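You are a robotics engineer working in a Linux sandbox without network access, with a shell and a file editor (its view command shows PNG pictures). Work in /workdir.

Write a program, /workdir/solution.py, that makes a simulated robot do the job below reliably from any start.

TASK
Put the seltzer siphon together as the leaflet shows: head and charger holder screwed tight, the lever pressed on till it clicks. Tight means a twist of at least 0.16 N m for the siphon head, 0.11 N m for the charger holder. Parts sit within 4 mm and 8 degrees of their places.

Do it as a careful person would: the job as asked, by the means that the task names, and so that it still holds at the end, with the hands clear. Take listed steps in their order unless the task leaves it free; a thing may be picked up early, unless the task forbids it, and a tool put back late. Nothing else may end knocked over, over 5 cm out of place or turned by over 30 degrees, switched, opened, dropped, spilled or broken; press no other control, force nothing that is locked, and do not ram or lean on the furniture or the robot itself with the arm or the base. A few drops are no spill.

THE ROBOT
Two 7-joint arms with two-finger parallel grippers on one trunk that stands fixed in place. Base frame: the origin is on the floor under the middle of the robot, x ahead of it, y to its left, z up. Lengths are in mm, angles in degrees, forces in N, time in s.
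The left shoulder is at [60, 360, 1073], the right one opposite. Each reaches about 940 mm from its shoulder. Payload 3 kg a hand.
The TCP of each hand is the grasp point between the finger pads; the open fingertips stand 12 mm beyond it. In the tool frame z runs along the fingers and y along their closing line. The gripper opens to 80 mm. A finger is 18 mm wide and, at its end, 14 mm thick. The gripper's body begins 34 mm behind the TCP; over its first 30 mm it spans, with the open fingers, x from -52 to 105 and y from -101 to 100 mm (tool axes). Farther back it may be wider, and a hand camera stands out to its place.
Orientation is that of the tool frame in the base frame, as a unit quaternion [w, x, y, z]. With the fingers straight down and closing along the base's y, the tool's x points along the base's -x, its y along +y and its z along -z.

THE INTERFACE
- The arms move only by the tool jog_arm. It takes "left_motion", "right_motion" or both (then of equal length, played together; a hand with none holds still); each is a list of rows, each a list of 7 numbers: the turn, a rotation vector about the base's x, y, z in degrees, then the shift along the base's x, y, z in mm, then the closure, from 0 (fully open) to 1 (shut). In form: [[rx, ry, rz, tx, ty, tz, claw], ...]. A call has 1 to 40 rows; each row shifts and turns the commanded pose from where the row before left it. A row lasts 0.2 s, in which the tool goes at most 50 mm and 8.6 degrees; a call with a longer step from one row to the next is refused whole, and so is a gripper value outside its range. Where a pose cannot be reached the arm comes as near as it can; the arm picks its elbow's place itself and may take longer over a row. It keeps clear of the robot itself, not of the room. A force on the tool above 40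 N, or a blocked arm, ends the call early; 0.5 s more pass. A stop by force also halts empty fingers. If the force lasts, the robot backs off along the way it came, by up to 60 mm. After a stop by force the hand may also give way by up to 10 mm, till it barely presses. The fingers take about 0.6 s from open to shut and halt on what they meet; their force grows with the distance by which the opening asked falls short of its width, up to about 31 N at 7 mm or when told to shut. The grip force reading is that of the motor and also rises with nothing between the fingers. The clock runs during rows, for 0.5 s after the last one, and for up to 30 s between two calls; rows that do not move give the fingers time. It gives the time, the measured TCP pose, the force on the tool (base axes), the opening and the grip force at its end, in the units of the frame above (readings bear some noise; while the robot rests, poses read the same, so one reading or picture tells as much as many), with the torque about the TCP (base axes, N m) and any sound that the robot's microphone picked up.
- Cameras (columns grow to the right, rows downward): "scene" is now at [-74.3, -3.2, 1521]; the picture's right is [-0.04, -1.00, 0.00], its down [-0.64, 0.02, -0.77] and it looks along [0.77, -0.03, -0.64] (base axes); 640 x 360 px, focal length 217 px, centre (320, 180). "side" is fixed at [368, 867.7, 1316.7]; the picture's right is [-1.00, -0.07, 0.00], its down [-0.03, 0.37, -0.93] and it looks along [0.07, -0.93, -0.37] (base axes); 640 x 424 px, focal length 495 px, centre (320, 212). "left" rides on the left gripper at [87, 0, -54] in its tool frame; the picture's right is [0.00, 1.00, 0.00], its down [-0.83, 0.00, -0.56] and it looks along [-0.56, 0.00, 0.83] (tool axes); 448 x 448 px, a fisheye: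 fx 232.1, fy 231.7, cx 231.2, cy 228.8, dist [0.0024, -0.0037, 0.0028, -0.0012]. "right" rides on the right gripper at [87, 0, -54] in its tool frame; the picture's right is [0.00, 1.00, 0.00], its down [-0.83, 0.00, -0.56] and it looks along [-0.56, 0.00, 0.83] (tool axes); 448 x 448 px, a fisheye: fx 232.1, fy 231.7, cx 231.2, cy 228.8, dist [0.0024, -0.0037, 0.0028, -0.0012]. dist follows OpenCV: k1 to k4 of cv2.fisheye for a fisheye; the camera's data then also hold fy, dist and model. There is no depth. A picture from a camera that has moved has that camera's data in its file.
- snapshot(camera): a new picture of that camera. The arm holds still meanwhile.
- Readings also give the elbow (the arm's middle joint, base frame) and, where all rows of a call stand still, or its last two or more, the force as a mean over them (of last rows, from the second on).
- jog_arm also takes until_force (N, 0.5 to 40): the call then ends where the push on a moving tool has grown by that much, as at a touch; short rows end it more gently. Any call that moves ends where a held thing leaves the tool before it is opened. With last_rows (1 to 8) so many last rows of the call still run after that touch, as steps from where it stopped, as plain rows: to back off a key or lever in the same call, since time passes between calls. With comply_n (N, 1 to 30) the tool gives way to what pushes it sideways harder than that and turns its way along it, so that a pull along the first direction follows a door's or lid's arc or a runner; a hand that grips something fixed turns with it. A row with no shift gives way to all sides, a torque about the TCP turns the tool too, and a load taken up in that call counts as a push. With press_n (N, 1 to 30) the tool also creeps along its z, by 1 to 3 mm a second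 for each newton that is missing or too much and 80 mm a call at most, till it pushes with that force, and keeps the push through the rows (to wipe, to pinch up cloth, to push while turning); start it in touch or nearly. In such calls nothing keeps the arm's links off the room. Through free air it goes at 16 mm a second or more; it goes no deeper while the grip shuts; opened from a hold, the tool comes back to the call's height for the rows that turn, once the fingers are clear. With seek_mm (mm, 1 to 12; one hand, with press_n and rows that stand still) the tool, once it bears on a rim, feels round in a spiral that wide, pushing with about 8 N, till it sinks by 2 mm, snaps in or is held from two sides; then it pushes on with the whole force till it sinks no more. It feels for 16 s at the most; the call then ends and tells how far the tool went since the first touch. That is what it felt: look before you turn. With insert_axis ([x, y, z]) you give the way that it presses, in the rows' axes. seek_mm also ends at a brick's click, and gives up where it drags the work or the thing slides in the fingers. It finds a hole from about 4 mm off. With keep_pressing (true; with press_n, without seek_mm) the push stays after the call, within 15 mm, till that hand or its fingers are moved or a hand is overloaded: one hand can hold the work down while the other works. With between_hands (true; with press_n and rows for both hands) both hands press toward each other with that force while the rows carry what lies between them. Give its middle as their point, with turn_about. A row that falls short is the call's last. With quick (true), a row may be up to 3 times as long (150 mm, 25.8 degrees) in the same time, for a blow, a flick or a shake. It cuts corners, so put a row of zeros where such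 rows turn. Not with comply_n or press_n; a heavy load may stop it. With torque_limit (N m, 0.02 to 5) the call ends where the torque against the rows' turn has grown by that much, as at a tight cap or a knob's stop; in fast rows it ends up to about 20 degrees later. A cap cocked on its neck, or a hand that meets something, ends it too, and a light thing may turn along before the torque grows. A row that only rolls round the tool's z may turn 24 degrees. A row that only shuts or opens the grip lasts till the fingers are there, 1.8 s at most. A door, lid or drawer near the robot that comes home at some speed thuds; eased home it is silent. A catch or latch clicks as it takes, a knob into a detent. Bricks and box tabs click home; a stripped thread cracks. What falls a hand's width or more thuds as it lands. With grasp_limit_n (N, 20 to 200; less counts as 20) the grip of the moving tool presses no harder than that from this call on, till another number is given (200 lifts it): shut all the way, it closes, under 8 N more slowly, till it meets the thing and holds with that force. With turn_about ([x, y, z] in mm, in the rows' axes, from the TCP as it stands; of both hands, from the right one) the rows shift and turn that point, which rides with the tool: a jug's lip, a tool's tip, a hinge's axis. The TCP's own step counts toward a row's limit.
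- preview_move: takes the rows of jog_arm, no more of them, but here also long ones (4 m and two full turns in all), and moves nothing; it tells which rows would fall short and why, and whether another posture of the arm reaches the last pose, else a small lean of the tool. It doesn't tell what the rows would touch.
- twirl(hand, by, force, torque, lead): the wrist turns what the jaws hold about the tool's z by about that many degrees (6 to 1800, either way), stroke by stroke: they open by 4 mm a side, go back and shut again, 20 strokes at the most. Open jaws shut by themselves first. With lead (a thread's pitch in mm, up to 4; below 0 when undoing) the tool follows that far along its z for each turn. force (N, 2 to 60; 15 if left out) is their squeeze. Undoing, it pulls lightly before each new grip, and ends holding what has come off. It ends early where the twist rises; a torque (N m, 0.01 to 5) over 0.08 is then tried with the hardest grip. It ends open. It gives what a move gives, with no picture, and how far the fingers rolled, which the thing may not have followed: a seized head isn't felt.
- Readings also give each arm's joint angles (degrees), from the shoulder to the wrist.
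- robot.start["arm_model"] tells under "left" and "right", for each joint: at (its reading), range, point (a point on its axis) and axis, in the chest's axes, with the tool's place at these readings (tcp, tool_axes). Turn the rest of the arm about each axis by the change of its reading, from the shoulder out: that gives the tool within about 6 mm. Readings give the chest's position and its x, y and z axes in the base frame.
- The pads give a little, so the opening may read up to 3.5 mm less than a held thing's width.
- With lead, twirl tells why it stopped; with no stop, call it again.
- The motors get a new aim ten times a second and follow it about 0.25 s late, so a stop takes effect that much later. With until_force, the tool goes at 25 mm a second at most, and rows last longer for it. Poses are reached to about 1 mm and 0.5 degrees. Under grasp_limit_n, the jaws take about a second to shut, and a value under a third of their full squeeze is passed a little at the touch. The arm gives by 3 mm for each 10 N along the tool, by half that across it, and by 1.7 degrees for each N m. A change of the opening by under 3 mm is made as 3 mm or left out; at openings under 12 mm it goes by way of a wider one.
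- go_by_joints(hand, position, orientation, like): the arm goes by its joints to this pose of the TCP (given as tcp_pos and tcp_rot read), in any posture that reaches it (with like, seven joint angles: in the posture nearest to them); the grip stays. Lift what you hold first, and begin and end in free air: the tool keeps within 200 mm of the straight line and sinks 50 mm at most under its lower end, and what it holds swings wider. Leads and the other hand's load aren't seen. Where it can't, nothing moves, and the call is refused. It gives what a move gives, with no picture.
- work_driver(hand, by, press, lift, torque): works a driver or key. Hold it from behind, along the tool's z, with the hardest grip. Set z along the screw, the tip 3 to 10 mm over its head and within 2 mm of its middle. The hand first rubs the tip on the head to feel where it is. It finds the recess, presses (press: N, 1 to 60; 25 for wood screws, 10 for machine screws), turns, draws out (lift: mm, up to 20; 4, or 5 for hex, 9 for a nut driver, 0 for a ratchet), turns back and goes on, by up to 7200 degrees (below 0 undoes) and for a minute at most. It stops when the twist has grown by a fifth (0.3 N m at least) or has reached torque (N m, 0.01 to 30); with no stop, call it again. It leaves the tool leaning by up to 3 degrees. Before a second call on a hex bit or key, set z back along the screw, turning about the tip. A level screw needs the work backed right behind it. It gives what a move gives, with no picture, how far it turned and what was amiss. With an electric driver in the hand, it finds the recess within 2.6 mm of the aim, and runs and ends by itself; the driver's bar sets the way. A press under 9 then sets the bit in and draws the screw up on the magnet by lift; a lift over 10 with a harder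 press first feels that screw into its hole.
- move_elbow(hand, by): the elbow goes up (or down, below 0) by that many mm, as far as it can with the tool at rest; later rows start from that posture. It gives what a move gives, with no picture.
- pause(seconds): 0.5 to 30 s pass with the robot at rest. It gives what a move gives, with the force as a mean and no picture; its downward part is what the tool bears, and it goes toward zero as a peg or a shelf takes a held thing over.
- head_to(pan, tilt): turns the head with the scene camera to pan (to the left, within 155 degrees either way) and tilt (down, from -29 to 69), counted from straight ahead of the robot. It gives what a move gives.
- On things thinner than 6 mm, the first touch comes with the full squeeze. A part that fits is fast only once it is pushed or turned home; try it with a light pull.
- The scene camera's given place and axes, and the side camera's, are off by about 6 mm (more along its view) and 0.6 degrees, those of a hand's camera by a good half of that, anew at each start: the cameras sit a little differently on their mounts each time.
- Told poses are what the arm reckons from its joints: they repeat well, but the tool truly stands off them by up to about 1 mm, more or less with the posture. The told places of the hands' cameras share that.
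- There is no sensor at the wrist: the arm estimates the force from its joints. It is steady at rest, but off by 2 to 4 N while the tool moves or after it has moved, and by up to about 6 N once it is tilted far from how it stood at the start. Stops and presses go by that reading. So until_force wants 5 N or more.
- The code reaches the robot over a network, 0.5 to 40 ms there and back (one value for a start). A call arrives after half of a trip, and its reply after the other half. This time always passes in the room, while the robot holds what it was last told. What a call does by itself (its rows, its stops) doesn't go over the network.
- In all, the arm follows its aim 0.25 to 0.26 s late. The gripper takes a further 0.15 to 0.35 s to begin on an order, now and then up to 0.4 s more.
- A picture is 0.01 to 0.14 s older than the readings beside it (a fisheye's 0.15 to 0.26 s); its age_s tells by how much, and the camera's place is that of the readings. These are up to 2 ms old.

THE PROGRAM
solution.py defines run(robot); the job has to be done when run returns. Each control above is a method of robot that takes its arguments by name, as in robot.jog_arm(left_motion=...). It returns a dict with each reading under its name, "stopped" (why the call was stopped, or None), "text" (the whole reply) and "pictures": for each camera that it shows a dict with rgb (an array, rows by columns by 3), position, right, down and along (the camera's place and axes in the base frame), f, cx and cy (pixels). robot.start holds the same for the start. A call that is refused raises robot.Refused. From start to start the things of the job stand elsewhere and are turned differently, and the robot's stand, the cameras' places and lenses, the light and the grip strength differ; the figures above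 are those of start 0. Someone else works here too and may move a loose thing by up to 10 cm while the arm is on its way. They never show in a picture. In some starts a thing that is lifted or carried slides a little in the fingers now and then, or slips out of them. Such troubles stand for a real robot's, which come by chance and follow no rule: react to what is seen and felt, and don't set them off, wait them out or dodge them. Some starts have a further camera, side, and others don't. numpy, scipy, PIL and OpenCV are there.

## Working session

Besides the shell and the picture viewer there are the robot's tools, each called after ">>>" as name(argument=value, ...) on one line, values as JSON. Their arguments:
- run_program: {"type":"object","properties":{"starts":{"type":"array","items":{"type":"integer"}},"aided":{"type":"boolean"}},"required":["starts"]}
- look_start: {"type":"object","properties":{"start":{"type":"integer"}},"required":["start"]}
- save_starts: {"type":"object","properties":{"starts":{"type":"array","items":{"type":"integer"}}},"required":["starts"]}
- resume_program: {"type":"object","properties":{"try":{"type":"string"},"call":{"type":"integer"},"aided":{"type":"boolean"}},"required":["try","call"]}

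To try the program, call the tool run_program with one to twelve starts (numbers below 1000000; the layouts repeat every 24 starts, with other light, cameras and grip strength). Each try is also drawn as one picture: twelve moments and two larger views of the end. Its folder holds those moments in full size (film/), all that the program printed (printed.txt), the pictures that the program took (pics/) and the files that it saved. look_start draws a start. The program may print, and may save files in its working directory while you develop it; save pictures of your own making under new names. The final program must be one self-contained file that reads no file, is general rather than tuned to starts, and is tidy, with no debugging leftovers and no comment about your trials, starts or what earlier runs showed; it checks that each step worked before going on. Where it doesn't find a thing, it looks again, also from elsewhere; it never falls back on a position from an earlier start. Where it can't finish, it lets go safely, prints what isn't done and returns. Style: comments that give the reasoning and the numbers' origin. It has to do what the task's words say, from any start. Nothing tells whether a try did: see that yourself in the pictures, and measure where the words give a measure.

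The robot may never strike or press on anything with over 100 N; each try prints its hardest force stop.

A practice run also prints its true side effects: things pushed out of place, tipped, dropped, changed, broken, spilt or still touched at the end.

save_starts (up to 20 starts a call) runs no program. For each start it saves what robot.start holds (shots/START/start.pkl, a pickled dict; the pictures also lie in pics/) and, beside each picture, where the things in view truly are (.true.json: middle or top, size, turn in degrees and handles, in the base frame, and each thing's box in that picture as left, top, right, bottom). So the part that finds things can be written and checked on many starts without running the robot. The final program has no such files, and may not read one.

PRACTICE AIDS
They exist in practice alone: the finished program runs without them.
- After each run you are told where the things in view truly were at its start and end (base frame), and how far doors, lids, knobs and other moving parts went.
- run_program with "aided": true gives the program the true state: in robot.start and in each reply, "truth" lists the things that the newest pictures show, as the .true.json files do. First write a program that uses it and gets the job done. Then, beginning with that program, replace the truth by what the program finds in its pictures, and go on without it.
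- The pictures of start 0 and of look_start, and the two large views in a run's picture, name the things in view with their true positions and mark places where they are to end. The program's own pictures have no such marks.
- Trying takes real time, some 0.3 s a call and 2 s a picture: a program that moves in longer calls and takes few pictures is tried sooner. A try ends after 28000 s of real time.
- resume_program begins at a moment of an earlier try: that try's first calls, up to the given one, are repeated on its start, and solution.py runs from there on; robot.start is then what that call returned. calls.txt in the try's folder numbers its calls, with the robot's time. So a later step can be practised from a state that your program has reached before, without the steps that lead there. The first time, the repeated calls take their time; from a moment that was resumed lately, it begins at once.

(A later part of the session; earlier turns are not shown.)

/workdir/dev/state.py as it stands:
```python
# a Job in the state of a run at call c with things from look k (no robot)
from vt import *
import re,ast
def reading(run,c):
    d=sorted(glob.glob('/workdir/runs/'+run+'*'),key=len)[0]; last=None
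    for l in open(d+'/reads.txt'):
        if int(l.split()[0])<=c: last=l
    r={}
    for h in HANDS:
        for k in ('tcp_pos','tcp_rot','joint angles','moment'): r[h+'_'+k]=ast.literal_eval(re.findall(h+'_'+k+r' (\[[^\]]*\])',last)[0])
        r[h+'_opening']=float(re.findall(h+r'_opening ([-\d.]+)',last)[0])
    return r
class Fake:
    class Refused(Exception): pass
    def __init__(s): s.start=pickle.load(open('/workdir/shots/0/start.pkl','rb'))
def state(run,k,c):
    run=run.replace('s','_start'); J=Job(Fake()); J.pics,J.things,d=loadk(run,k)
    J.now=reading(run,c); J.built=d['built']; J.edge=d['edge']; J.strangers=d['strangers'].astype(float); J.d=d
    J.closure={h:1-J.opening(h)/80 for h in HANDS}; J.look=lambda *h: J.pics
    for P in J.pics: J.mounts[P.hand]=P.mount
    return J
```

```bash
cd /workdir && cat src/f_bench.py
```

```text
# ---------------------------------------------------------------------------- knowing the bench

# Where each hand looks from (x, y) and the yaws of its pictures. Several yaws at one place
# tell how the camera sits on the hand.
STATIONS = {"left": [((690, 150), (75, 0, -100)), ((730, 0), (-160,))],
            "right": [((690, -330), (-75, 0, 100)), ((740, -170), (160,))]}
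LOOKOUT = 1050.0  # the fingers then pass 45 mm over the finished siphon
LANDMARKS = ("bottle", "rack", "seal")  # plain to find even with a camera that is off
LOOSE = ("tube", "sleeve", "head", "holder", "charger", "lever")  # each masks the later ones
EXPECTED = 0.1  # what is added to a thing's agreement at a place where it is expected


class Bench(Rig):
    """Finds the things and keeps track of them."""

    def __init__(self, robot):
        super().__init__(robot)
        self.built, self.calibrated = ["bottle"], False
        self.grasps = {}  # each tool's pose in the frame of its part, as it took that
        self.clutter = np.empty((0, 3))  # the strangers from before any part could stray
        self.refuted = []  # parts as they were expected where a close look didn't show them
        self.scores = {}  # how well the last survey bore each thing out

    @property
    def siphon(self):
        return [self.things[name] for name in self.built if name in self.things]

    def tour(self, aside):
        """Pictures of the whole bench by the empty hands, a list for each station."""
        stations = []
        for hand in HANDS:
            if not self.held(hand):
                self.park(OTHER[hand])
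                self.grip(hand, 80)
                for point, yaws in STATIONS[hand]:
                    stations.append([])
                    for yaw in yaws:
                        self.travel(hand, tool_pose((*np.add(point, aside), LOOKOUT), yaw), rest=2)
                        stations[-1] += self.look(hand)
                self.park(hand)
        return stations

    def survey(self, wanted):
        """Finds all things anew. While a wanted one is missing it looks again from elsewhere."""
        for aside in ((0, 0), (-80, -130), (-40, 130)):
            stations = self.tour(aside)
            pictures = sum(stations, [])
            if not self.calibrated:
                self.find_mounts(pictures)
            whole = len(stations) == 4  # one hand alone doesn't see all of the bench
            missing = [name for name in LANDMARKS if not self.spot(name, pictures, whole)]
            self.adjust(stations, LANDMARKS)
            missing += [name for name in LOOSE if not self.spot(name, pictures, whole)]
            self.calibrated = True
            if whole:
                self.edge = front_edge(pictures)
                self.strangers = strangers(pictures, self.standing(), self.edge)
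            if not (missing or len(self.clutter)):
                self.clutter = self.strangers
            if not set(missing) & {"bottle", *wanted}:
                break
        return missing

    def find_mounts(self, pictures):
        """A camera sits off its told place, mostly along its view. The fingers show how far."""
        for hand, mount in self.mounts.items():
            own = [picture for picture in pictures if picture.hand == hand]
            # The error of the tool's reading doesn't turn with the hand, so it averages out.
            mount.pose = self.told_mounts[hand] = np.mean(
                [inverse(each.tools[hand].pose) @ camera_pose(each.data) for each in own], 0)
            for picture in own:
                self.steady(picture)
            search(own, lambda picture: picture.fingers[picture.hand],
                   Play([mount], [10, 10, 14, 0, 0, 0], mount.pose), count=4000)
            fit(own, [], [Play([mount], [3, 3, 6, 0.1, 0.1, 0.1], mount.pose)])

    def adjust(self, stations, names):
        """Fits these things to all pictures at once, and at first the cameras' mounts too."""
        bodies = [self.things[name] for name in names if self.things.get(name) in self.standing()
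                  and name not in self.built[1:]]
        plays = [Play(self.siphon if body in self.siphon else [body], [3, 3, 0, 0, 0, 2])
                 for body in bodies]
        plays += [Play([picture.tools[picture.hand] for picture in station],
                       [0.5, 0.5, 0.5, 0.05, 0.05, 0.05]) for station in stations]
        if not self.calibrated:
            plays += [Play([mount], [3, 3, 3, 0.4, 0.4, 0.4]) for mount in self.mounts.values()]
        fit(sum(stations, []), bodies, plays, self.standing())

    def on_siphon(self, name):
        """Whether a part is known to be up on the bottle, rightly seated or not."""
        body = self.things.get(name)
        if name == "bottle" or body not in self.standing() or "bottle" not in self.things:
            return False
        top = carried(body.pose, body.shape.top) - self.things["bottle"].pose[:3, 3]
        return length(top[:2]) < 50 and top[2] > 170

    def match(self, name, pictures):
        """Looks for a thing where it was or belongs, then lying anywhere, then propped up."""
        old = self.things.get(name)
        others = self.standing(old, *map(self.things.get, IN_RACK if name == "rack" else ()))
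        if name == "bottle" and old is not None:
            name = "belly"  # the neck may be covered by now

        def best_of(poses):
            return max([NO_MATCH, *(settled(name, pose, pictures, others) for pose in poses)],
                       key=SCORE)

        poses = [] if old is None or self.refutals(old) else [old.pose]
        if "rack" in self.things:
            poses += [self.things["rack"].pose @ place for place in IN_RACK.get(name, ())]
        body, score = best_of(poses)
        best = (body, score + EXPECTED) if score > FOUND else NO_MATCH
        if score < LIKELY:
            # At first a part is as it was laid out, since nothing can have fallen yet.
            rests = (SET_UP.get(name, []) + RESTS[name])[:None if self.calibrated else 1]
            best = max(best, find(name, rests, pictures, others, self.clutter), key=SCORE)
        usual = 0.9 if name == "seal" else LIKELY  # red shows so well that a near miss gets 0.8
        if SCORE(best) < usual and self.calibrated:
            rests = ON_RACK.get(name, []) + PROPPED.get(name, [])
            odd = find(name, rests, pictures, others, self.clutter, propped)
            if name == "tube" and "seal" in self.built:
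                odd = max(odd, best_of(self.things["bottle"].pose @ HANGING), key=SCORE)
            best = odd if SCORE(odd) > max(LIKELY, SCORE(best) + 0.05) else best
        body, score = best
        # A weak match doesn't count where it has turned out to be something else before.
        return best if score > LIKELY or score > FOUND and not self.refutals(body) else NO_MATCH

    def refutals(self, body):
        """How often a close look has failed to show the thing at about this place."""
        return sum(length(old.middle - body.middle) < 12
                   for old in self.refuted if old.shape is body.shape)

    def spot(self, name, pictures, forget):
        """Notes where a thing is. Tells whether that's known well enough without another look."""
        old = self.things.get(name)
        if name in self.built[1:] or self.on_siphon(name) or old is not None and old.hand:
            self.scores[name] = 1.0
            return True
        body, self.scores[name] = self.match(name, pictures)
        if name == "bottle" and old is not None:
            if body is not None:
                self.siphon_moved(body.pose[:3, 3] - old.pose[:3, 3], pictures)
        elif body is not None:
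            self.things[name] = body
            if name == "seal" and abs(body.pose[2] - SET_UP[name][0][2]).max() < 0.1:
                self.things["peg"] = Body(SHAPES["peg"], body.pose @ inverse(SEAL_ON_PEG))
        elif forget:
            self.things.pop(name, None)
        return self.scores[name] > FOUND + EXPECTED

    def siphon_moved(self, by, pictures):
        """The bottle is round, so only a head on it can tell whether it has been turned too."""
        bodies = [self.things[name] for name in ("bottle", *filter(self.on_siphon, self.things))]
        for body in bodies:
            body.pose = shift(*by) @ body.pose
        if "head" in self.built:
            head = self.things["head"]
            yaw = turn_between(head.pose, turned_head(head.pose, pictures, self.standing(head)))[2]
            Play(bodies, [0, 0, 0, 0, 0, 1]).set(yaw)

    def refit(self, name, hand):
        """A thing's pose in a close picture by this hand, if it is still there."""
        old, pictures = self.things[name], self.look(hand)
        body, score = settled(name, old.pose, pictures, self.standing(old))
        if name == "lever" and score < LIKELY:  # from afar its sides are hard to tell apart
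            other, better = max((settled(name, pose, pictures, self.standing(old))
                                 for pose in rolled_over(body)), key=SCORE)
            if better > max(LIKELY, score + EXPECTED):
                body, score = other, better
            if length(turn_between(old.pose, body.pose)) > 45:
                self.things[name] = body
                raise Trouble("the lever lies on another side than it seemed to")
        if score >= STILL_THERE:
            return body.pose
        if name in self.built[1:]:
            return old.pose  # the other hand has the bottle; it only shows badly against the floor
        self.refuted.append(Body(old.shape, old.pose))
        raise Gone(f"the {name} isn't where it was")

    def confirm(self, name, hand):
        """Takes a thing to be where this hand sees it, which makes up for that arm's own error."""
        change = self.refit(name, hand) @ inverse(self.things[name].pose)
        for body in self.siphon if name in self.built else [self.things[name]]:
            body.pose = change @ body.pose

    def watch(self, hand, point, drop=0.0):
        """Brings this hand's camera to see the point from the side, across the other's view.

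        It leaves room for the other hand to come down by drop.
        """
        theirs = self.pose(OTHER[hand])
        across = heading(point - (theirs @ self.mounts[OTHER[hand]].pose)[:3, 3])
        gripper = placed_balls(shift(z=-40) @ theirs, hand_balls(0)[10:])  # it will come lower
        off_axis = point - self.things["bottle"].pose[:3, 3]
        dark = any((body.shape.stuff == BLACK).all() for body in self.held(OTHER[hand]))
        tools, costs = [], []
        for yaw, away, up, tilt in itertools.product(
                -SIDE[hand] * np.arange(-20, 150, 20), (260, 330), (50, 110, 170), (25, 45)):
            ahead = turn(z=yaw)[:3, 0]
            eye = point - away * ahead + up * UP
            tools.append(tool_pose(eye, yaw, tilt) @ shift(*-self.mounts[hand].pose[:3, 3]))
            hidden = (ramp(gaps(gripper, np.linspace(point, eye, 30)), 12, -6)
                      + ramp(off_axis @ ahead, 0.4 * SOCKET, SOCKET))
            # Edges show best against the bench; the room behind may be as dark as a part.
            behind = point + (point - eye) * (point[2] - TABLE) / up
            on_bench = self.edge + 30 < behind[0] < 1000 and abs(behind[1]) < 600
            costs.append(away / 50 + up / 300 + 3 * math.cos(math.radians(yaw - across)) ** 2
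                         + 3 * hidden - (2.5 if dark else 1.2) * on_bench)
        costs = costs + jostling(placed_balls(np.array(tools), hand_balls(80)),
                                 self.balls(OTHER[hand]) - (0, 0, drop, 0))
        self.closure[hand] = 0.0
        self.travel_to_best(hand, tools, costs + self.rate(hand, tools, 80))

    def sight(self, hand, body=None):
        """Fits the siphon, and a part that the hand holds over it, to a picture by each hand.

        The result is true for the working arm: the watching one is taken to be the one that
        is off. Returns the pictures.
        """
        pictures = self.look(hand, OTHER[hand])
        siphon, others = self.siphon, list(self.things.values())
        watcher = Play([pictures[1].tools[OTHER[hand]]], [1.5, 1.5, 1.5, 0.2, 0.2, 0.2])
        search(pictures, lambda _: siphon, Play(siphon, [4, 4, 0, 0, 0, 0]), others)
        fit(pictures, siphon, [Play(siphon, [3, 3, 0, 0, 0, 3]), watcher], others, (4, 2, 2))
        if agreement(pictures, self.things["bottle"], others) < FOUND:
            raise Trouble("the bottle isn't where it was")
        if body is not None and self.follow_slide(pictures, body) < STILL_THERE:
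            raise Trouble("the part can't be made out in the fingers")
        return pictures

    def follow_slide(self, pictures, body):
        """Fits a part in the hand to the pictures, and returns their agreement.

        Between the pads a part can slide and swing, but not shift from one to the other.
        Its weight draws it along its own axis. A slide across that is believed only if the
        side view bears it out, since the hand's own camera can hardly tell it.
        """
        others, best, most = self.standing(), body.pose, 0.0
        grasp = self.grasps[body.hand]
        starts = [(0, body.pose), (0, inverse(grasp))]
        starts += [(1, turn(y=swing) @ inverse(grasp)) for swing in (0, 9, -9, 20, -20, 35, -35)]
        for slack, pose in starts:
            guess = Body(body.shape, pose, body.hand)
            pivot = turn(y=math.degrees(math.atan2(pose[0, 2], pose[2, 2])))
            if slack:
                search(pictures, lambda _, guess=guess: [guess],
                       Play([guess], [9, 0, 16, 0, 6, 0], pivot), others, 3000)
            fit(pictures, [guess], [Play([guess], [1.2, 0.3, 2, 0.3, 1.5, 2], pivot)], others,
                (4, 2, 2))
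            across = length((inverse(guess.pose) - grasp)[:2, 3])
            doubt = ramp(across, 1, 6) * ramp(agreement(pictures[1:], guess, others), SURE, FOUND)
            score = agreement(pictures, guess, others) - 0.05 * slack - 0.2 * doubt
            if score > most:
                best, most = guess.pose, score
            if slack and most > SURE:
                break
        body.pose = best
        return most
```

```bash
cd /workdir && sed -n 1,470p src/g_job.py
```

```text
# ---------------------------------------------------------------------------- handling the parts

class Grip(NamedTuple):
    """A way to take a part. Point and lines are in the part's own frame."""
    point: tuple  # what comes between the pads
    depth: float  # how far that is beyond the TCP; the pads end at 12
    width: float  # what the opening then reads
    lines: tuple  # the directions in which the jaws may close
    tilts: tuple  # how far the hand may lean, about that direction
    spare: float = 22.0  # how much wider the jaws open
    final: bool = True  # whether it can put the part on, or only bring it within better reach

    @property
    def opening(self):
        return min(self.width + self.spare, 80)


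STEEP, LEANING = (0, 12, -12), (0, 12, -12, 24, -24, 35, -35)
SLANTED = LEANING + (45, -45, 55, -55)
# From the side, with 10 mm between camera and bench and between gripper and spout.
HOLD = Grip((0, 0, 99), 6, 61.4, AROUND, (75,))
# Each part is taken as deeply as its seat allows, so that it can slide a little and still be held.
GRIPS = {
    "bottle": [HOLD, Grip((0, 0, 168), 2, 34.7, AROUND, LEANING)],
    "sleeve": [Grip((0, 0, 40), 4, 25.3, AROUND, SLANTED, spare=26),  # under the flange
               Grip((0, 0, 11), 5, 25.3, AROUND, SLANTED, final=False),
               Grip((0, 0, 29.5), 3, 59, ENDWISE, LEANING, spare=12, final=False)],
    "seal": [Grip((0, 0, 2.5), 1, 31.9, AROUND, STEEP),
             Grip((0, 0, 2.5), 6, 31.9, level(*range(0, 360, 12)), LEANING, spare=12, final=False),
             Grip((0, 0, 2.5), 6, 5, ENDWISE, SLANTED, final=False)],
    # By the stub, to push it home. The corners of leaning fingers have to clear the flange.
    "tube": [Grip((0, 0, 174), 3, 11.2, AROUND, STEEP),
             Grip((0, 0, 174), 6, 11.2, AROUND, SLANTED[len(STEEP):]),
             *(Grip((0, 0, z), 6, 7.5, AROUND, SLANTED, spare=12, final=False)
               for z in (130, 95, 60))],
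    "head": [Grip((0, 0, 29.5), 3, 45.9, level(43, 137, 223, 317), LEANING),  # past its spout
             Grip((0, 0, 8), 5, 47.8, AROUND, SLANTED, final=False),
             Grip((0, SOCKET, 34), 3, 23.8, level(0, 180), SLANTED, final=False),
             Grip((38, 0, 37), 4, 8.2, level(90, 270), SLANTED, final=False)],
    "lever": [Grip((0, 0, 8), 6, 18.3, level(90, 270), LEANING),
              Grip((-21, 0, 6), 8, 61.5, level(0, 180), SLANTED, spare=12, final=False),
              Grip((-24, 0, 5.5), 8, 9.4, ENDWISE, LEANING, final=False)],
    "charger": [Grip((0, 0, 44), 3, 17.4, AROUND, SLANTED),
                Grip((0, 0, 33), 6, 17.4, AROUND, LEANING, spare=12, final=False),
                Grip((0, 0, 32.5), 5, 65, ENDWISE, LEANING, spare=12, final=False)],
    "holder": [Grip((0, 0, 37), 3.5, 31.3, AROUND, SLANTED),
               Grip((0, 0, 30), 7, 31.3, AROUND, LEANING, spare=10, final=False),
               Grip((0, 0, 11), 5, 31.3, AROUND, SLANTED, spare=12, final=False),
               # End to end, and off the axis, since a finger would fit into the bore.
               *(Grip((0, y, 28.5), 3.5, 57, ENDWISE, LEANING, spare=12, final=False)
                 for y in (9, -9))],
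}
FINAL_GRIPS = {name: [grip for grip in grips if grip.final] for name, grips in GRIPS.items()}
# For screwing the hand is upright, and on the holder the fingers go round above the lever.
SCREW_GRIPS = {"head": GRIPS["head"][0]._replace(tilts=(0,), point=(0, 0, 32)),
               "holder": GRIPS["holder"][0]._replace(tilts=(0,), point=(0, 0, 47))}


class Seat(NamedTuple):
    """Where and how a part goes on. Heights are counted from its place in the finished siphon."""
    base: str
    point: tuple  # that place, in the frame of the base
    stops: tuple  # the heights at which it is lined up, each 5 mm before a rim has to pass another
    entered: float  # it has to get this low to count as being on
    rest: float = 0.0  # where it sits at first: on the start of its thread, if it has one
    rim: float = -np.inf  # the fingertips stop at this height, short of a rim below them


SEATS = {
    "sleeve": Seat("bottle", (0, 0, 123), (60,), 45, rim=59),  # it slides the rest of the way
    "seal": Seat("bottle", (0, 0, 182), (20,), 19, rim=1),
    "tube": Seat("seal", (0, 0, -155), (165,), 4),
    "head": Seat("bottle", (0, 0, 166), (44, 29), 9, rest=6.4),
    "lever": Seat("head", (0, 0, 54), (15,), 6),
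    "charger": Seat("head", (0, SOCKET, 22), (33,), 10),
    "holder": Seat("head", (0, SOCKET, 37), (55, 18), 8, rest=4.3),
}
CLEAR = 20.0  # a part arrives this far above its first stop, in case it has slid on the way
TOUCH = 7.0  # N: the least that stands out from the force reading's error
PUSH = 31.0  # N: push fits take 25 at the most


class Plan(NamedTuple):
    cost: float = np.inf
    hand: str = None
    grip: Grip = None
    grasp: np.ndarray = None  # the tool's pose in the part's frame
    place: np.ndarray = None


COST = operator.attrgetter("cost")


def slant(tools):
    """The cost of leaning: a hand that points straight down is the most exact."""
    tilt = np.degrees(np.arccos(np.clip(-tools[..., 2, 2], -1, 1)))
    return (tilt / 30) ** 2 + (np.maximum(tilt - 60, 0) / 5) ** 2


def stretch(points):
    """The cost of working over these points. Straight down, a hand reaches out by 770 mm."""
    far = np.max([length((points - SHOULDERS[hand])[:, :2]) for hand in HANDS], 0)
    return (np.maximum(far - 690, 0) / 30) ** 2


def tip_height(tools, opening):
    corners = [(x, side * (opening / 2 + 12), 12, 1) for x in (9, -9) for side in (1, -1)]
    return (tools[..., 2, :] @ np.transpose(corners)).min(-1)


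def off_bench(tools, grip):
    """The lift, if any, that keeps the fingertips a millimetre over the bench."""
    return np.maximum(TABLE + 1 - tip_height(tools, grip.opening), 0)


def grasps(grip, pose):
    """The tool poses that take a part, which has this pose, with this grip."""
    lines, axis, tools = np.array(grip.lines) @ pose[:3, :3].T, pose[:3, 2], []
    if grip.lines is AROUND and 10 < lean(pose) < 170:
        # A hand that is rolled about a lying part holds it less deeply, but reaches farther.
        lines = [turn(*roll * axis)[:3, :3] @ np.cross(axis, way * UP) for way in (1, -1)
                 for roll in ((0,) if grip.final else (0, 20, -20))]
    for line, tilt in itertools.product(lines, grip.tilts):
        slope = math.degrees(math.atan2(line[2], length(line[:2])))
        if abs(slope) < 22:
            jaws = shift(*carried(pose, grip.point)) @ turn(z=heading(line) - 90) @ turn(x=slope)
            tool = turn(y=180 - tilt) @ shift(z=-grip.depth)
            tools.append(jaws @ shift(z=off_bench(jaws @ tool, grip) / jaws[2, 2]) @ tool)
    return np.reshape(tools, (-1, 4, 4))


def approach(grip, tools):
    """From where the hand comes to a grasp: from above the glasses (88 mm), or from the side."""
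    if grip is HOLD:
        return -60 * unit(tools[..., :3, 2] * (1, 1, 0))
    return np.maximum(TABLE + 108 - tools[..., 2, 3:], 45) * UP


def hover(name):
    """How high a thing is carried over the bench. If the bottle slips, it has to land upright."""
    return 8 if name == "bottle" else 15


def all_round(pose, step=20):
    """The pose, turned to all sides about the vertical through its origin."""
    there = shift(*pose[:3, 3])
    return np.array([there @ turn(z=yaw) @ inverse(there) @ pose for yaw in range(0, 360, step)])


def tipped(name, rest, pose):
    """A way to rest, tipped toward the pose. Let go like that, the part ends the turn by itself.

    Head and lever right themselves from 36 degrees, and return to a side from 30.
    """
    axis = unit(np.cross(rest[:3, :3] @ pose[2, :3], UP))
    return grounded(name, turn(*(30 if lean(rest) < 1 else 20) * axis) @ rest)


class Handling(Bench):
    """Takes parts up and sets them down."""

    def __init__(self, robot):
        super().__init__(robot)
        # For each hand: the move that gets it clear of what it is at, and how it grips.
        self.retreats, self.grips = dict.fromkeys(HANDS), dict.fromkeys(HANDS, HOLD)
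        self.mishaps = []  # the grips and tool poses of grasps that didn't work out

    def group(self, name):
        return self.siphon if name == "bottle" else [self.things[name]]

    def supports(self, body):
        return [other for other in self.standing(body) if other.covers(body.middle)]

    @contextlib.contextmanager
    def without(self, bodies):
        """For planning with things that will be elsewhere by then."""
        known = self.things
        self.things = {name: body for name, body in known.items() if body not in bodies}
        yield
        self.things = known

    def picks(self, group, grips):
        """The ways to take the group by its first body, the best one first."""
        pose, picks = group[0].pose, []
        for hand, grip in itertools.product(HANDS, grips):
            tools = grasps(grip, pose)
            costs = slant(tools) + self.rate(hand, tools, grip.opening,
                                             group + self.supports(group[0]), approach(grip, tools))
            depths = ((carried(pose, grip.point) - tools[:, :3, 3]) * tools[:, :3, 2]).sum(1)
            # The pads' very ends hold badly, and so do jaws that aren't level.
            costs += 4 * ramp(depths, 10.5, 12.5) + 3 * ramp(abs(tools[:, 2, 1]), 0.2, 0.35)
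            # Under the spout a hand may have room enough, but no way up.
            raised = np.hstack([placed_balls(shift(z=z) @ tools, hand_balls(grip.opening))
                                for z in (130, 175, 220)])
            costs += 15 * (gaps(raised, cloud(self.standing(*group))) < 5)
            for failed in (tool for its, tool in self.mishaps if its is grip and len(tools)):
                costs += (8 * ramp(length(turn_between(failed, tools)), 50, 0)
                          + 4 * (abs(tools[:, 2, 2] - failed[2, 2]) < 0.01))
            picks += [Plan(cost, hand, grip, inverse(pose) @ tool)
                      for cost, tool in zip(costs, tools) if cost < np.inf]
        return sorted(picks, key=COST)

    def plan(self, name, pose, grips, places, lift, aim=(), extra=0.0):
        """The best way to take a part from the pose to one of the places, coming from above."""
        group, best, tried = self.group(name), Plan(), set()
        there = [Body(body.shape, pose @ inverse(group[0].pose) @ body.pose) for body in group]
        extra = extra + length(turn_between(pose, places)) / 150  # turning it takes time
        # Where any turn of the part's axis will do, grasps that differ by such a turn end alike.
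        telling = 2 if len(places) > 1 and max(map(lean, places)) < 1 else slice(3)
        with self.without(group):
            for pick in self.picks(there, grips):
                kind = (pick.hand, pick.grip, *pick.grasp[telling, :3].round(2).flat)
                if kind not in tried and not self.held(pick.hand):
                    tried.add(kind)
                    whole = self.placing(pick, places, lift, aim, extra, best.cost)
                    best = min(best, whole, key=COST)
        return best

    def placing(self, pick, places, lift, aim=(), extra=0.0, to_beat=np.inf):
        """The plan, carried on to the best of the places."""
        # Where the fingertips get to the bench first, the part is let go that much too high.
        drops, places = off_bench(places @ pick.grasp, pick.grip), np.array(places)
        places[:, 2, 3] += drops
        tools, extra = places @ pick.grasp, extra + drops
        # With its camera toward its own shoulder the wrist has the most room to turn.
        outward = unit((tools[:, :3, 3] - SHOULDERS[pick.hand]) * (1, 1, 0))
        costs = pick.cost + extra + slant(tools) + (1 + (tools[:, :3, 0] * outward).sum(1)) / 2
        costs[(costs >= min(to_beat, BARRED)) | (abs(tools[:, 2, 1]) > 0.5)] = np.inf
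        open_ = np.isfinite(costs)
        costs[open_] += self.rate(pick.hand, tools[open_], pick.grip.opening, aim, lift * UP)
        return pick._replace(cost=costs.min(), place=places[costs.argmin()])

    def close_on(self, name, hand, grip, grasp):
        """Brings the hand to the grasp and shuts it. A grasp that fails is avoided from then on."""
        body = self.things[name]
        try:
            self.reach_for(name, hand, grip, grasp)
            self.grip(hand, 0)
            # The pads give, and most of all where only their tips reach a flat part.
            if not -5 < self.opening(hand) - grip.width < 2.8:
                raise Trouble(f"the fingers didn't close on the {name} as they should")
        except Trouble as trouble:
            if not isinstance(trouble, Gone) or self.refutals(body) > 1:  # else it has been moved
                self.mishaps.append((grip, body.pose @ grasp))
            raise

    def reach_for(self, name, hand, grip, grasp):
        """Looks at the thing from close by, then feels its way to the grasp."""
        body = self.things[name]
        aim = [body, *self.supports(body), *(self.siphon if name in self.built else ())]
        self.grips[hand], self.closure[hand] = grip, 1 - grip.opening / 80
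        back = shift(*approach(grip, body.pose @ grasp))
        self.travel(hand, back @ body.pose @ grasp, aim, rest=2)
        self.confirm(name, hand)
        self.retreats[hand] = back
        self.slide(hand, back @ body.pose @ grasp)
        if self.slide(hand, body.pose @ grasp, 5, until_force=10, rest=1):
            raise Trouble(f"the hand met something on its way to the {name}")
        if name not in self.built:
            self.refit(name, hand)  # a loose part may be moved up to the last moment
        self.slide(hand, body.pose @ grasp)
        if self.short_of(hand, body.pose @ grasp) > 3:
            raise Trouble(f"the hand can't get to the {name}")

    def take(self, name, plan):
        self.close_on(name, plan.hand, plan.grip, plan.grasp)
        self.grasps[plan.hand], change = plan.grasp, inverse(self.things[name].pose @ plan.grasp)
        for body in self.group(name):
            body.pose, body.hand = change @ body.pose, plan.hand

    def has_hold(self, hand):
        """Fingers that have lost their part are shut, or on their way there with no force."""
        squeezing = self.opening(hand) > 3 and self.now[hand + "_grip_force"] > 5
        return squeezing and bool(self.held(hand))

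    def check_hold(self, hand):
        if not self.has_hold(hand):
            raise Trouble("the part has slipped out of the fingers")

    def lift(self, name, plan):
        """Takes the part and lifts it clear of what it stood in or on."""
        body = self.things[name]
        top = cloud(self.supports(body))[:, 2].max(initial=TABLE) if name != "bottle" else TABLE
        height = top - cloud([body])[:, 2].min() + hover(name)
        self.take(name, plan)
        if self.rise(plan.hand, height, 10):
            raise Trouble(f"the {name} didn't come up")
        self.retreats[plan.hand] = None
        self.check_hold(plan.hand)

    def carry(self, name, place):
        """Takes a thing to this place at 150 mm a second; the tall bottle goes half as fast."""
        body = self.things[name]
        self.travel(body.hand, place @ inverse(body.pose), step=15 if name == "bottle" else 30)
        self.check_hold(body.hand)

    def let_go(self, hand):
        """Opens the hand and draws it back. What it had stays where it is."""
        for body in self.held(hand):
            body.pose, body.hand = self.pose(hand) @ body.pose, None
        if self.closure[hand] == 1:
            self.grip(hand, max(self.grips[hand].opening, self.opening(hand) + 10))
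        self.draw_back(hand)

    def draw_back(self, hand):
        back, self.retreats[hand] = self.retreats[hand], None
        if back is not None and self.slide(hand, back @ self.pose(hand), 12, rest=1):
            raise Trouble(f"the {hand} hand is caught")

    def sink(self, hand, by, force=TOUCH):
        """Straight down, ever more slowly, till the force is met. Tells whether it was."""
        shares = 1 - np.linspace(1, 0, np.clip(math.ceil(by / 1.5), 1, 40) + 1)[1:] ** 1.5
        return self.jog(hand, [shift(z=-by * share) @ self.pose(hand) for share in shares],
                        until_force=force)

    def set_down(self, name, plan):
        """Sets what the hand has down on the bench."""
        hand, body = plan.hand, self.things[name]
        goal = plan.place @ inverse(body.pose)
        self.carry(name, shift(z=hover(name)) @ plan.place)
        self.retreats[hand] = shift(*approach(plan.grip, goal))
        if not self.sink(hand, hover(name) + 10):
            raise Trouble(f"the {name} found nothing to stand on")
        self.let_go(hand)
        if self.rest_on_bench(name) > 10 and name in self.survey([name]):
            raise Trouble(f"the {name} has rolled away")

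    def rest_on_bench(self, name):
        """Takes a thing to have settled into the nearest way to rest. Returns by what angle."""
        pose = self.things[name].pose
        rest = max(RESTS[name], key=lambda each: each[2, :3] @ pose[2, :3])
        rest = turn(z=turn_between(rest, pose)[2]) @ rest
        change = shift(*(pose - rest)[:2, 3]) @ rest @ inverse(pose)
        for body in self.group(name):
            body.pose = change @ body.pose
        return lean(change)

    def spots(self, name, room):
        """Points of the bench, first the part's own, and their costs.

        The best ones have this much room around them and lie near to both arms.
        """
        points = np.mgrid[self.edge + 60:800:20, -300:301:20, TABLE:TABLE + 1].reshape(3, -1).T
        points = np.vstack([(*self.things[name].pose[:2, 3], TABLE), points])
        costs = stretch(points) + ramp(points[:, 0] - self.edge, 120, 60)
        for body in self.standing(*self.group(name)):
            apart = cdist(points[:, :2], cloud([body])[:300, :2]).min(1)
            costs += (np.maximum(room - apart, 0) / 35) ** 2
            costs[1:][apart[1:] < 50] = np.inf
        apart = cdist(points[:, :2], self.strangers[:, :2]).min(1, initial=np.inf)
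        return points, costs + (np.maximum(80 - apart, 0) / 15) ** 2

    def lay_bys(self, name):
        """The best spot to lay a thing down and two others, each turned to all sides."""
        points, costs = (each[1:] for each in self.spots(name, 170))
        costs += 8 * ramp(points[:, 0] - self.edge, 140, 60)  # a loose part may roll off
        for _ in range(3):
            point = points[costs.argmin()]
            costs[length(points - point) < 120] = np.inf
            yield all_round(shift(*point[:2]), 45)

    def detour(self, name, seats, lift):
        """A plan to lay a part where, and turned so that, it can well be taken to be put on."""
        pose, best = self.things[name].pose, Plan()
        for spot in self.lay_bys(name):
            places, costs = [], []
            for rest in RESTS[name]:
                # Where that takes more than one move, the first is to get it nearer to upright,
                # or else to turn another side of it toward the hands.
                onward = 30 + lean(rest) / 3.5 - length(turn_between(pose, spot @ rest)) / 30
                if lean(rest) < 91:
                    onward = np.minimum(onward, [
                        self.plan(name, place, FINAL_GRIPS[name], seats, lift, self.siphon).cost
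                        for place in spot @ rest])
                places += [*spot @ rest, *spot @ tipped(name, rest, pose)]
                costs += [*onward, *onward + 6]
            best = min(best, self.plan(name, pose, GRIPS[name], np.array(places), 15, extra=costs),
                       key=COST)
            if best.cost < 20:
                break
        return best

    def holding(self, name):
        """The start of a plan for a thing that a hand has already."""
        body = self.things[name]
        return Plan(0, body.hand, self.grips[body.hand], inverse(body.pose))

    def put_aside(self, name):
        """Lays down what a hand has."""
        plan = min((self.placing(self.holding(name), spot @ rest, 15)
                    for spot in self.lay_bys(name) for rest in RESTS[name]), key=COST)
        if plan.cost == np.inf:
            raise Trouble(f"there is no room to lay the {name} down")
        self.set_down(name, plan)


# ---------------------------------------------------------------------------- the job

THREAD = 720.0  # both threads take two turns
TIGHT = 0.26  # N m: the larger of the twists asked for, and 0.1 for the reading's error
# Where a part is tried when it lands on a rim. The fits leave about 1 mm of play.
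PECKS = [(0, 0), *1.6 * np.array(level(0, 120, 240, 60, 180, 300))[:, :2]]


def overshoot(force):
    """How much deeper a hand has to aim to meet this force: the arm yields 0.6 mm a newton."""
    return 0.6 * force + 3


def stroke_poses(name, hand, pose):
    """The tool's poses along the clockwise stroke that suits the wrist's span best."""
    tools = grasps(SCREW_GRIPS[name], pose)
    middle = heading(pose[:3, 3] - SHOULDERS[hand]) - 45 * SIDE[hand]
    first = tools[abs(spots_of(tools, hand)[:, 3] - middle - 95).argmin()]
    return np.array([first @ turn(z=by) for by in np.linspace(0, 190, 7)])


class Job(Handling):
    def __init__(self, robot):
        super().__init__(robot)
        self.turned, self.vain_searches = {"head": 0.0, "holder": 0.0}, 0

    def hold_for(self, name, place):
        """The best way to hold the bottle at this place while the other hand screws the part."""
        seat, best = place @ inverse(self.things["bottle"].pose) @ self.seat(name), Plan()
        with self.without(self.siphon):
            holds = self.picks([Body(SHAPES["bottle"], place)], [HOLD])
        for hold in holds:
            if hold.cost < best.cost:
                arm, tool = self.arms[hold.hand], place @ hold.grasp
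                holding = arm.balls(arm.reach(tool[None])[0][0], tool, HOLD.width)
                arm = self.arms[OTHER[hold.hand]]
                tools = stroke_poses(name, arm.hand, seat)
                tools = np.concatenate([tools, shift(z=45) @ tools])
                joints, cost = arm.reach(tools)
                cost += jostling(arm.balls(joints, tools, SCREW_GRIPS[name].opening), holding)
                if hold.cost + cost.max() < min(best.cost, BARRED):
                    best = hold._replace(cost=hold.cost + cost.max())
        return best

    def blocking(self, name, points):
        """What it costs to take a part while the siphon stands at each of the points."""
        radius = 60 if SEATS[name].base == "head" else 31  # with the spout, or the bottle alone
        least = np.full(len(points), 30.0)
        with self.without(self.siphon):
            picks = self.picks([self.things[name]], GRIPS[name])
        for hand, grip in {(pick.hand, pick.grip) for pick in picks}:
            own = [pick for pick in picks if (pick.hand, pick.grip) == (hand, grip)]
            tools = self.things[name].pose @ np.array([pick.grasp for pick in own])
            arm = self.arms[hand]
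            for pick, balls in zip(own, arm.balls(arm.reach(tools)[0], tools, grip.opening)):
                balls = balls[balls[:, 2] - balls[:, 3] < TABLE + 260]
                room = (cdist(points[:, :2], balls[:, :2]) - balls[:, 3]).min(1) - radius
                least = np.minimum(least, pick.cost + crowding(room) + 2 * (not grip.final))
        return least

    def make_room(self, name, staying=0.0):
        """Moves the bottle, if need be, to where both hands can work on it and round it."""
        bottle = self.things[name]
        points, costs = self.spots(name, 100)
        costs += sum(self.blocking(part, points) for part in SEATS
                     if self.things.get(part) in self.standing(*self.siphon))
        costs[0] += staying
        costs[1:] += 3 + length(points[1:] - points[0]) / 200
        chosen = np.argsort(costs)[:12]
        places = np.array([shift(*points[n] - points[0]) @ bottle.pose for n in chosen])
        screwed = "holder" if "holder" in self.built else "head"
        costs = costs[chosen] + [self.hold_for(screwed, place).cost / 2 for place in places]
        if chosen[costs.argmin()] != 0:
```

```bash
cd /workdir && sed -n '471,$p' src/g_job.py
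```

```text
            grips = GRIPS[name][:2 if len(self.built) == 1 else 1]  # the neck is free only at first
            turns = 1 if screwed == "holder" else 8  # the holder stands off the bottle's axis
            places = np.concatenate([all_round(place, 360 // turns) for place in places])
            plan = self.plan(name, bottle.pose, grips, places, 15, extra=np.repeat(costs, turns))
            if plan.cost == np.inf:
                raise Trouble("the bottle can't be brought to a free place")
            self.lift(name, plan)
            self.set_down(name, plan)
            self.confirm(name, plan.hand)
            self.park(plan.hand)

    def seat(self, name, pose=None):
        """The part's place on the siphon. All but the lever keep the turn that they come with."""
        place = self.things[SEATS[name].base].pose @ shift(*SEATS[name].point)
        if name == "lever" or pose is None:
            return place
        return shift(*place[:3, 3]) @ turn(z=heading(pose[:3, 0]))

    def fetch(self, name):
        """Gets the part into a hand and over its seat. Returns that hand."""
        lift = SEATS[name].stops[0] + CLEAR
        for moves_left in (3, 2, 1, 0):
            body = self.things[name]
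            seats = all_round(self.seat(name), 360 if name == "lever" else 20)
            plan = (self.placing(self.holding(name), seats, lift, self.siphon) if body.hand else
                    self.plan(name, body.pose, FINAL_GRIPS[name], seats, lift, self.siphon))
            if body.hand or plan.cost < 12 or not moves_left:
                break
            detour = self.detour(name, seats, lift)
            if detour.cost + 3 >= plan.cost:
                break
            self.lift(name, detour)
            self.set_down(name, detour)
            self.park(detour.hand)
        if plan.cost == np.inf:
            if body.hand:
                self.put_aside(name)
            raise Trouble(f"no hand can put the {name} on")
        if not body.hand:
            self.lift(name, plan)
        self.carry(name, shift(z=lift) @ plan.place)
        return plan.hand

    def height(self, name):
        """How far the part is above its seat."""
        body = self.things[name]
        pose = self.pose(body.hand) @ body.pose if body.hand else body.pose
        return pose[2, 3] - self.seat(name)[2, 3]

    def line_up(self, name, hand, within, aside=(0, 0)):
        """Looks and corrects till the part hangs straight over its seat."""
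        body = self.things[name]
        for looks in range(5):
            self.check_hold(hand)
            self.sight(hand, body)
            pose = self.pose(hand) @ body.pose
            goal = shift(*aside, self.height(name)) @ self.seat(name, pose)
            if self.slide(hand, goal @ inverse(body.pose), 5, 2):
                break
            if length(goal[:3, 3] - pose[:3, 3]) < within + 0.3 * looks:
                return
        raise Trouble(f"the {name} can't be lined up")

    def insert(self, name, hand):
        """Lines the part up and lowers it, a little to a side each time that it lands on a rim."""
        stops = SEATS[name].stops
        lower = {"tube": self.push_tube, "lever": self.push_lever}.get(name, self.lay_on)
        for aside in PECKS:
            for stop in stops:
                self.line_up(name, hand, 5)
                if self.rise(hand, stop - self.height(name), 4, until_force=8, rest=2):
                    raise Trouble(f"the {name} met something above its seat")
            self.line_up(name, hand, 1, aside)
            if lower(name, hand):
                return
            self.rise(hand, stops[0] + CLEAR - self.height(name), 8, rest=2)
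        raise Trouble(f"the {name} doesn't go down to its seat")

    def lay_on(self, name, hand):
        """Lowers the part gently. Like the two pushes, it tells whether the part has entered."""
        room = tip_height(self.pose(hand), self.opening(hand)) - self.seat(name)[2, 3]
        self.sink(hand, np.clip(room - SEATS[name].rim, 1, self.height(name) + overshoot(TOUCH)))
        return self.height(name) < SEATS[name].entered

    def push_tube(self, name, hand):
        """Pushes the tube through the seal in one go, and draws both to the bottle's middle.

        Where the seal lay far to a side, only a second push gets the tube into the sleeve.
        """
        for _ in range(2):
            self.sink(hand, self.height(name) + overshoot(PUSH), PUSH)
            stub = carried(self.pose(hand) @ self.things[name].pose, SHAPES[name].top)
            self.slide(hand, shift(*self.seat("seal")[:2, 3] - stub[:2]) @ self.pose(hand), 2)
            if self.height(name) < SEATS[name].entered:
                self.things["seal"].pose = self.seat("seal")
                return True
        return False

    def push_lever(self, name, hand):
        """Sets the lever on its pin and looks before it pushes: a miss could upset the siphon."""
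        self.sink(hand, self.height(name) - 3)  # to just short of the catch
        self.sight(hand, self.things[name])
        pose = self.pose(hand) @ self.things[name].pose
        x, y, z = (pose - self.seat(name))[:3, 3]
        if math.hypot(x, y) > 2.5 or z > SEATS[name].entered or lean(pose) > 8:
            return False
        self.sink(hand, z + overshoot(PUSH), PUSH)
        return True

    def bring(self, name):
        """Takes the part to its seat and lets go of it. Returns the hand, which is above it."""
        hand, body, stop = self.fetch(name), self.things[name], SEATS[name].stops[0]
        self.watch(OTHER[hand], self.seat(name)[:3, 3] + stop * UP, self.height(name))
        above, self.heard = self.pose(hand), ""
        try:
            self.insert(name, hand)
        finally:
            self.retreats[hand] = shift(z=(above - self.pose(hand))[2, 3])
        self.retreats[hand] = shift(*-50 * self.pose(hand)[:3, 2])
        self.let_go(hand)
        body.pose = shift(z=SEATS[name].rest) @ self.seat(name, body.pose)
        return hand

    def press_lever(self, hand):
        """Presses on the hub with the shut fingertips, harder than the pads could hold it.

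        Left loose on its pin the lever swings by some degrees, and the click makes it fast.
        So the fingertips first bear on it lightly and turn it straight.
        """
        lever, aim = self.things["lever"], [self.things["lever"], *self.siphon]
        tools = all_round(tool_pose(carried(lever.pose, lever.shape.top + (15 + 12) * UP)))
        costs = self.rate(hand, tools, 0, aim) + length(turn_between(self.pose(hand), tools)) / 90
        costs += 4 * ramp(tools[:, :3, 0] @ lever.pose[:3, 0], 0.2, 0.8)  # its bar would be hidden
        self.closure[hand] = 1.0
        self.travel_to_best(hand, tools, costs, aim)
        self.retreats[hand] = shift(z=45)
        self.sink(hand, 15 + overshoot(TOUCH))
        self.jog(hand, [], rest=5, press_n=TOUCH)
        for looks in range(4):
            self.make_out("lever", self.sight(hand))
            askew = turn_between(self.seat("lever"), lever.pose)[2]
            if abs(askew) < 2 + looks:
                break
            self.slide(hand, self.pose(hand) @ turn(z=askew), swing=1, rest=2, press_n=TOUCH)
            lever.pose = self.seat("lever")
        else:
            raise Trouble("the lever can't be turned straight")
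        self.sink(hand, overshoot(PUSH), PUSH + 2 - TOUCH)
        self.draw_back(hand)
        self.grip(hand, 80)
        if not self.clicked:
            raise Trouble("the lever didn't click")

    def make_out(self, name, pictures):
        """Fits a part that is on the siphon to the pictures."""
        body, others, point = self.things[name], self.standing(), SHAPES[name].top
        spread = [11, 11, 1, 0, 0, 0] if name == "seal" else [2, 2, 4, 0, 0, 14 * (name == "lever")]
        search(pictures, lambda _: [body], Play([body], spread), others, 1500)
        fit(pictures, [body], [Play([body], [2, 2, 2, 1, 1, 3], shift(*carried(body.pose, point)))],
            others, (3, 2))
        if (agreement(pictures, body, others) < STILL_THERE
                or name == "sleeve" and not flange_shows(pictures[0], body)):
            if name not in self.built:
                del self.things[name]
            raise Gone(f"the {name} isn't to be seen on the siphon")

    def sits(self, name, pictures, height=0.0):
        """Whether the pictures show the part on its seat, at this height.

        A fit holds a part more exactly than a picture tells, so it is then taken to be right
        there. Only the seal lies loose, and may be off to a side.
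        """
        self.make_out(name, pictures)
        body, point = self.things[name], SHAPES[name].top
        due = shift(z=height) @ self.seat(name, body.pose)
        if name == "seal":
            due[:2, 3] = body.pose[:2, 3]
        x, y, z = carried(body.pose, point) - carried(due, point)
        if math.hypot(x, y, max(z, 0)) > 3.8 or length(turn_between(due, body.pose)) > 7:
            return False
        body.pose = due
        return True

    def view(self, name):
        """Pictures of the part's seat from two sides; of the sleeve's, the first is from above."""
        top = carried(self.seat(name), SHAPES[name].top)
        if name == "sleeve":
            self.travel("left", tool_pose((*top[:2], LOOKOUT), -60), rest=2)
        else:
            self.watch("left", top)
        self.watch("right", top)
        return self.sight("left")

    def in_seat(self, name):
        """Looks whether a part has fallen into its seat, which the survey can hardly tell."""
        pictures, rest, known = self.view(name), SEATS[name].rest, dict(self.things)
        self.park_both()
        body = self.things[name] = Body(SHAPES[name], shift(z=rest) @ self.seat(name))
        if name == "head":
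            body.pose = turned_head(body.pose, pictures, [])
            self.sits(name, pictures, rest)
            # What is behind an empty seat can pass for a slim part, though hardly from two sides.
            if name not in ("tube", "charger") or agreement(pictures, body, self.standing()) > 0.52:
                return True
        self.things = known
        return False

    def put(self, name):
        rest, hand = SEATS[name].rest, "left"
        # After a trouble the part may be there already. A lever that has clicked has to stay,
        # since a pull on it would lift the siphon.
        caught = name == "lever" and self.clicked
        if not (self.on_siphon(name) and (caught or self.sits(name, self.view(name), rest))):
            self.park_both()
            hand = self.bring(name)
        if name == "lever":
            if not self.clicked:
                self.press_lever(hand)
        elif not self.sits(name, self.sight(hand), rest):
            raise Trouble(f"the {name} doesn't sit in its place")
        self.built.append(name)
        for hidden in {"head": ("sleeve", "seal", "tube"), "holder": ("charger",)}.get(name, ()):
            del self.things[hidden]

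    @property
    def clicked(self):
        return "snap" in self.heard or "click" in self.heard

    def screw(self, name):
        """One hand holds the bottle and the other turns the part, stroke by stroke."""
        bottle = self.things["bottle"]
        if self.hold_for(name, bottle.pose).cost == np.inf:
            self.make_room("bottle", staying=np.inf)
        hold = self.hold_for(name, bottle.pose)
        if hold.cost == np.inf:
            raise Trouble("the bottle can't be held where it stands")
        self.close_on("bottle", hold.hand, HOLD, hold.grasp)
        for _ in range(7):
            twist = self.stroke(name, OTHER[hold.hand])
            if twist > TIGHT:
                break
        else:
            raise Trouble(f"the {name} doesn't get tight")
        print(f"The {name} is tight: {twist:.2f} N m after {self.turned[name]:.0f} degrees.")
        self.park(OTHER[hold.hand])
        self.let_go(hold.hand)

    def twist(self, hand):
        """The twist between the two hands, counted against clockwise turning."""
        return (self.now[hand + "_moment"][2] - self.now[OTHER[hand] + "_moment"][2]) / 2

    def roll(self, name, hand, by, step, **options):
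        """Turns the gripped part clockwise, by step a row. Returns why it stopped."""
        before, body = self.pose(hand), self.things[name]
        stopped = self.slide(hand, before @ turn(z=by), swing=step, **options)
        done = -turn_between(before, self.pose(hand))[2]
        self.turned[name] += done
        lead = min(done / THREAD * SEATS[name].rest, self.height(name))
        body.pose = body.pose @ turn(z=-done) @ shift(z=-lead)
        return stopped

    def stroke(self, name, hand):
        """Grips the part, turns it by 190 degrees at most and lets go. Returns the twist met."""
        grip, pose = SCREW_GRIPS[name], self.things[name].pose
        self.close_on(name, hand, grip, inverse(pose) @ stroke_poses(name, hand, pose)[0])
        idle = borne = self.twist(hand)
        for _ in range(2):
            # The stop comes 0.25 s late, so the end of the thread is met slowly.
            step = 6 if self.turned[name] + 95 < THREAD - 45 else 2.4
            if self.roll(name, hand, 95, step, press_n=4, torque_limit=0.42):
                for _ in range(6):  # a stop takes the load off, and may be the reading's noise
                    self.roll(name, hand, 1.5, 1, rest=2)
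                    borne = self.twist(hand)
                    if borne - idle > TIGHT + 0.1:
                        break
                break
        if borne == idle:
            self.rise(hand, 2)  # takes the push off, or the hand would drop as it opens
        self.grip(hand, grip.opening)
        # The reading's error depends on the posture, so the twist is what goes on letting go.
        met = min(borne - idle, borne - self.twist(hand))
        self.draw_back(hand)
        return met

    def check(self, name):
        """Looks the siphon over from two sides: nothing may stand proud or askew."""
        pictures = self.view(name)
        for part in self.built[1:]:
            if part in self.things and not self.sits(part, pictures):
                raise Trouble(f"the {part} doesn't sit in its place")

    def free_hands(self, name, keeping):
        """Draws both hands back, the upper one first. The part is kept or laid down."""
        for hand in sorted(HANDS, key=lambda each: -self.pose(each)[2, 3]):
            load = [each for each in ("bottle", name) if self.things.get(each) in self.held(hand)]
            if self.has_hold(hand):
                self.draw_back(hand)
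                if "bottle" in load:
                    self.put_aside("bottle")
            else:
                if load and self.retreats[hand] is None:
                    self.retreats[hand] = shift(*approach(self.grips[hand], self.pose(hand)))
                self.let_go(hand)
                if "bottle" in load:
                    self.rest_on_bench("bottle")
                elif load:
                    del self.things[name]
        self.park_both()
        if any(map(self.held, HANDS)) and not keeping:
            self.put_aside(name)
            self.park_both()
            del self.things[name]  # it may lie otherwise than it seemed to in the fingers

    def recover(self, name, keeping):
        """Gets the hands clear and looks at the bench anew."""
        self.free_hands(name, keeping)
        missing = self.survey([name] if self.calibrated else LANDMARKS + LOOSE)
        self.vain_searches += name in missing or "bottle" in missing
        if "bottle" in missing:
            raise Trouble("the bottle is nowhere to be seen")
        # A weak match for a grey part may be no more than the glint of a glass.
        if name in missing or SIGNS[name][0] == GREY and self.scores[name] < SURE:
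            if not self.in_seat(name) and name in missing:
                raise Trouble(f"the {name} is nowhere to be seen")
        if name != "bottle" and not self.on_siphon(name):
            self.make_room("bottle", staying=-6)

    def attempt(self, step, name):
        """Tries a step till it works: with a new look each time, a new grip every second time."""
        self.vain_searches = 0
        for tries in range(8):
            try:
                if tries or name not in self.things:
                    self.recover(name, keeping=tries % 2)
                self.park_both()
                step(self, name)
                return True
            except (Trouble, self.robot.Refused) as trouble:
                print(f"{name}: {trouble}")
            if self.vain_searches > 2:
                break
        return False

    def leave(self, name):
        """Lays down what a hand still has and takes both hands away."""
        for _ in range(2):
            try:
                return self.free_hands(name, keeping=False)
            except (Trouble, self.robot.Refused) as trouble:
                print(f"The hands aren't clear: {trouble}")


STEPS = {
    "stand the body in the clear": (Job.make_room, "bottle"),
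    "put the sleeve in": (Job.put, "sleeve"),
    "lay the seal on": (Job.put, "seal"),
    "push the riser tube in": (Job.put, "tube"),
    "set the head on": (Job.put, "head"),
    "screw the head tight": (Job.screw, "head"),
    "press the lever on": (Job.put, "lever"),
    "put the charger in": (Job.put, "charger"),
    "set the holder on": (Job.put, "holder"),
    "screw the holder tight": (Job.screw, "holder"),
    "see that all sits in its place": (Job.check, "lever"),
}


def run(robot):
    job, to_do = Job(robot), list(STEPS)
    try:
        while to_do and job.attempt(*STEPS[to_do[0]]):
            to_do.pop(0)
    except Exception as error:  # whatever the reason, the hands have to let go
        print(f"Giving up: {error!r}")
    job.leave(STEPS[to_do[0]][1] if to_do else "bottle")
    print("Not done: " + "; ".join(to_do) if to_do else "The siphon is put together.")
```

```bash
cd /workdir && for s in 192 197 199 201 203; do echo == $s; grep -n -B4 -A2 "left the tool" runs/054_start$s/calls.txt | cut -c1-330; done; head -5 runs/054_start192/calls.txt | cut -c1-300; cat dev/rp.py; ls dev | tr '\n' ' '
```

```text
== 192
== 197
== 199
== 201
== 203
1 2.1 s jog_arm
2 4.6 s jog_arm
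3 6.5 s jog_arm
4 9.4 s jog_arm
5 9.4 s snapshot
# replay of an unaided run from its pics/ folder (no readings)
from state import *
import json
from PIL import Image
def shot(run,n):
    f=glob.glob('/workdir/runs/%s/pics/%03d_[lr]*.png'%(run.replace('s','_start'),n))[0]
    d=json.load(open(f[:-3]+'json')); d['rgb']=np.array(Image.open(f).convert('RGB')); return f[:-4].split('_')[-1],d
def numbers(run): return sorted({int(f.split('/')[-1].split('_')[0]) for f in glob.glob('/workdir/runs/%s/pics/*.png'%run.replace('s','_start'))})[1:]
def pics(J,run,*ns,opening=80,together=False):
    out=[]; tools={h:Body(None,J.arms[h].home) for h in HANDS}
    for n in ns:
        h,d=shot(run,n)
        if not together: tools={h:Body(None,J.arms[h].home) for h in HANDS}
        tools[h].pose=camera_pose(d)@inverse(J.told_mounts.get(h,MOUNT))
        P=Picture(d,h,J.mounts[h],tools,{k:opening for k in HANDS},J.greys[h]); J.greys[h]=P.grey; out.append(P)
    return out
def home(J):
    J.now=dict(J.now)
    for h in HANDS:
        J.now[h+'_tcp_pos']=J.arms[h].home[:3,3].copy(); J.now[h+'_tcp_rot']=[0,0,1,0]; J.now[h+'_joint angles']=J.arms[h].home_joints
def toured(J,run,first,wanted=()):
    N=[n for n in numbers(run) if n>=first]
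    def tour(aside):
        P=pics(J,run,*N[:8]); del N[:8]; J.pics=P; return [P[:3],P[3:4],P[4:7],P[7:]]
    J.tour=tour; return J.survey(wanted)
def replay(run):
    J=Job(Fake()); home(J); toured(J,run,0); return J
build.py cases.pkl drop1.py drop2.py drop3.py drop4.py drop5.py drops.py e1.py e10.py e11.py e12.py e13.py e14.py e15.py e16.py e17.py e18.py e19.py e2.py e3.py e4.py e5.py e6.py e7.py e8.py e9.py ed.py geo.py idx.pkl k.py k2.py k3.py kin.py layouts.png lib0.py mont.py par.sh plot_layouts.py replay.py resume.py rp.py solution_048.py solution_053.py solution_054.py src_026 src_029 src_033 src_035pre src_036 src_040 src_042 src_045 src_046 src_047 src_048 src_049 src_053 src_054 state.py sum.py t1.py t10.py t11.py t12.py t12b.py t13.py t14.py t15.py t16.py t17.py t18.py t2.py t20.py t21.py t22.py t23.py t24.py t25.py t26.py t27.py t28.py t29.py t3.py t30.py t31.py t32.py t33.py t34.py t35.py t36.py t37.py t38.py t39.py t4.py t40.py t41.py t42.py t43.py t44.py t45.py t46.py t47.py t48.py t49.py t5.py t50.py t51.py t52.py t53.py t54.py t55.py t56.py t57.py t58.py t59.py t6.py t60.py t61.py t62.py t63.py t64.py t65.py t66.py t67.py t68.py t7.py t8.py t9.py t_null.py top.py truth.py v.png v2.png vt.py weak.py wrap.py 
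```

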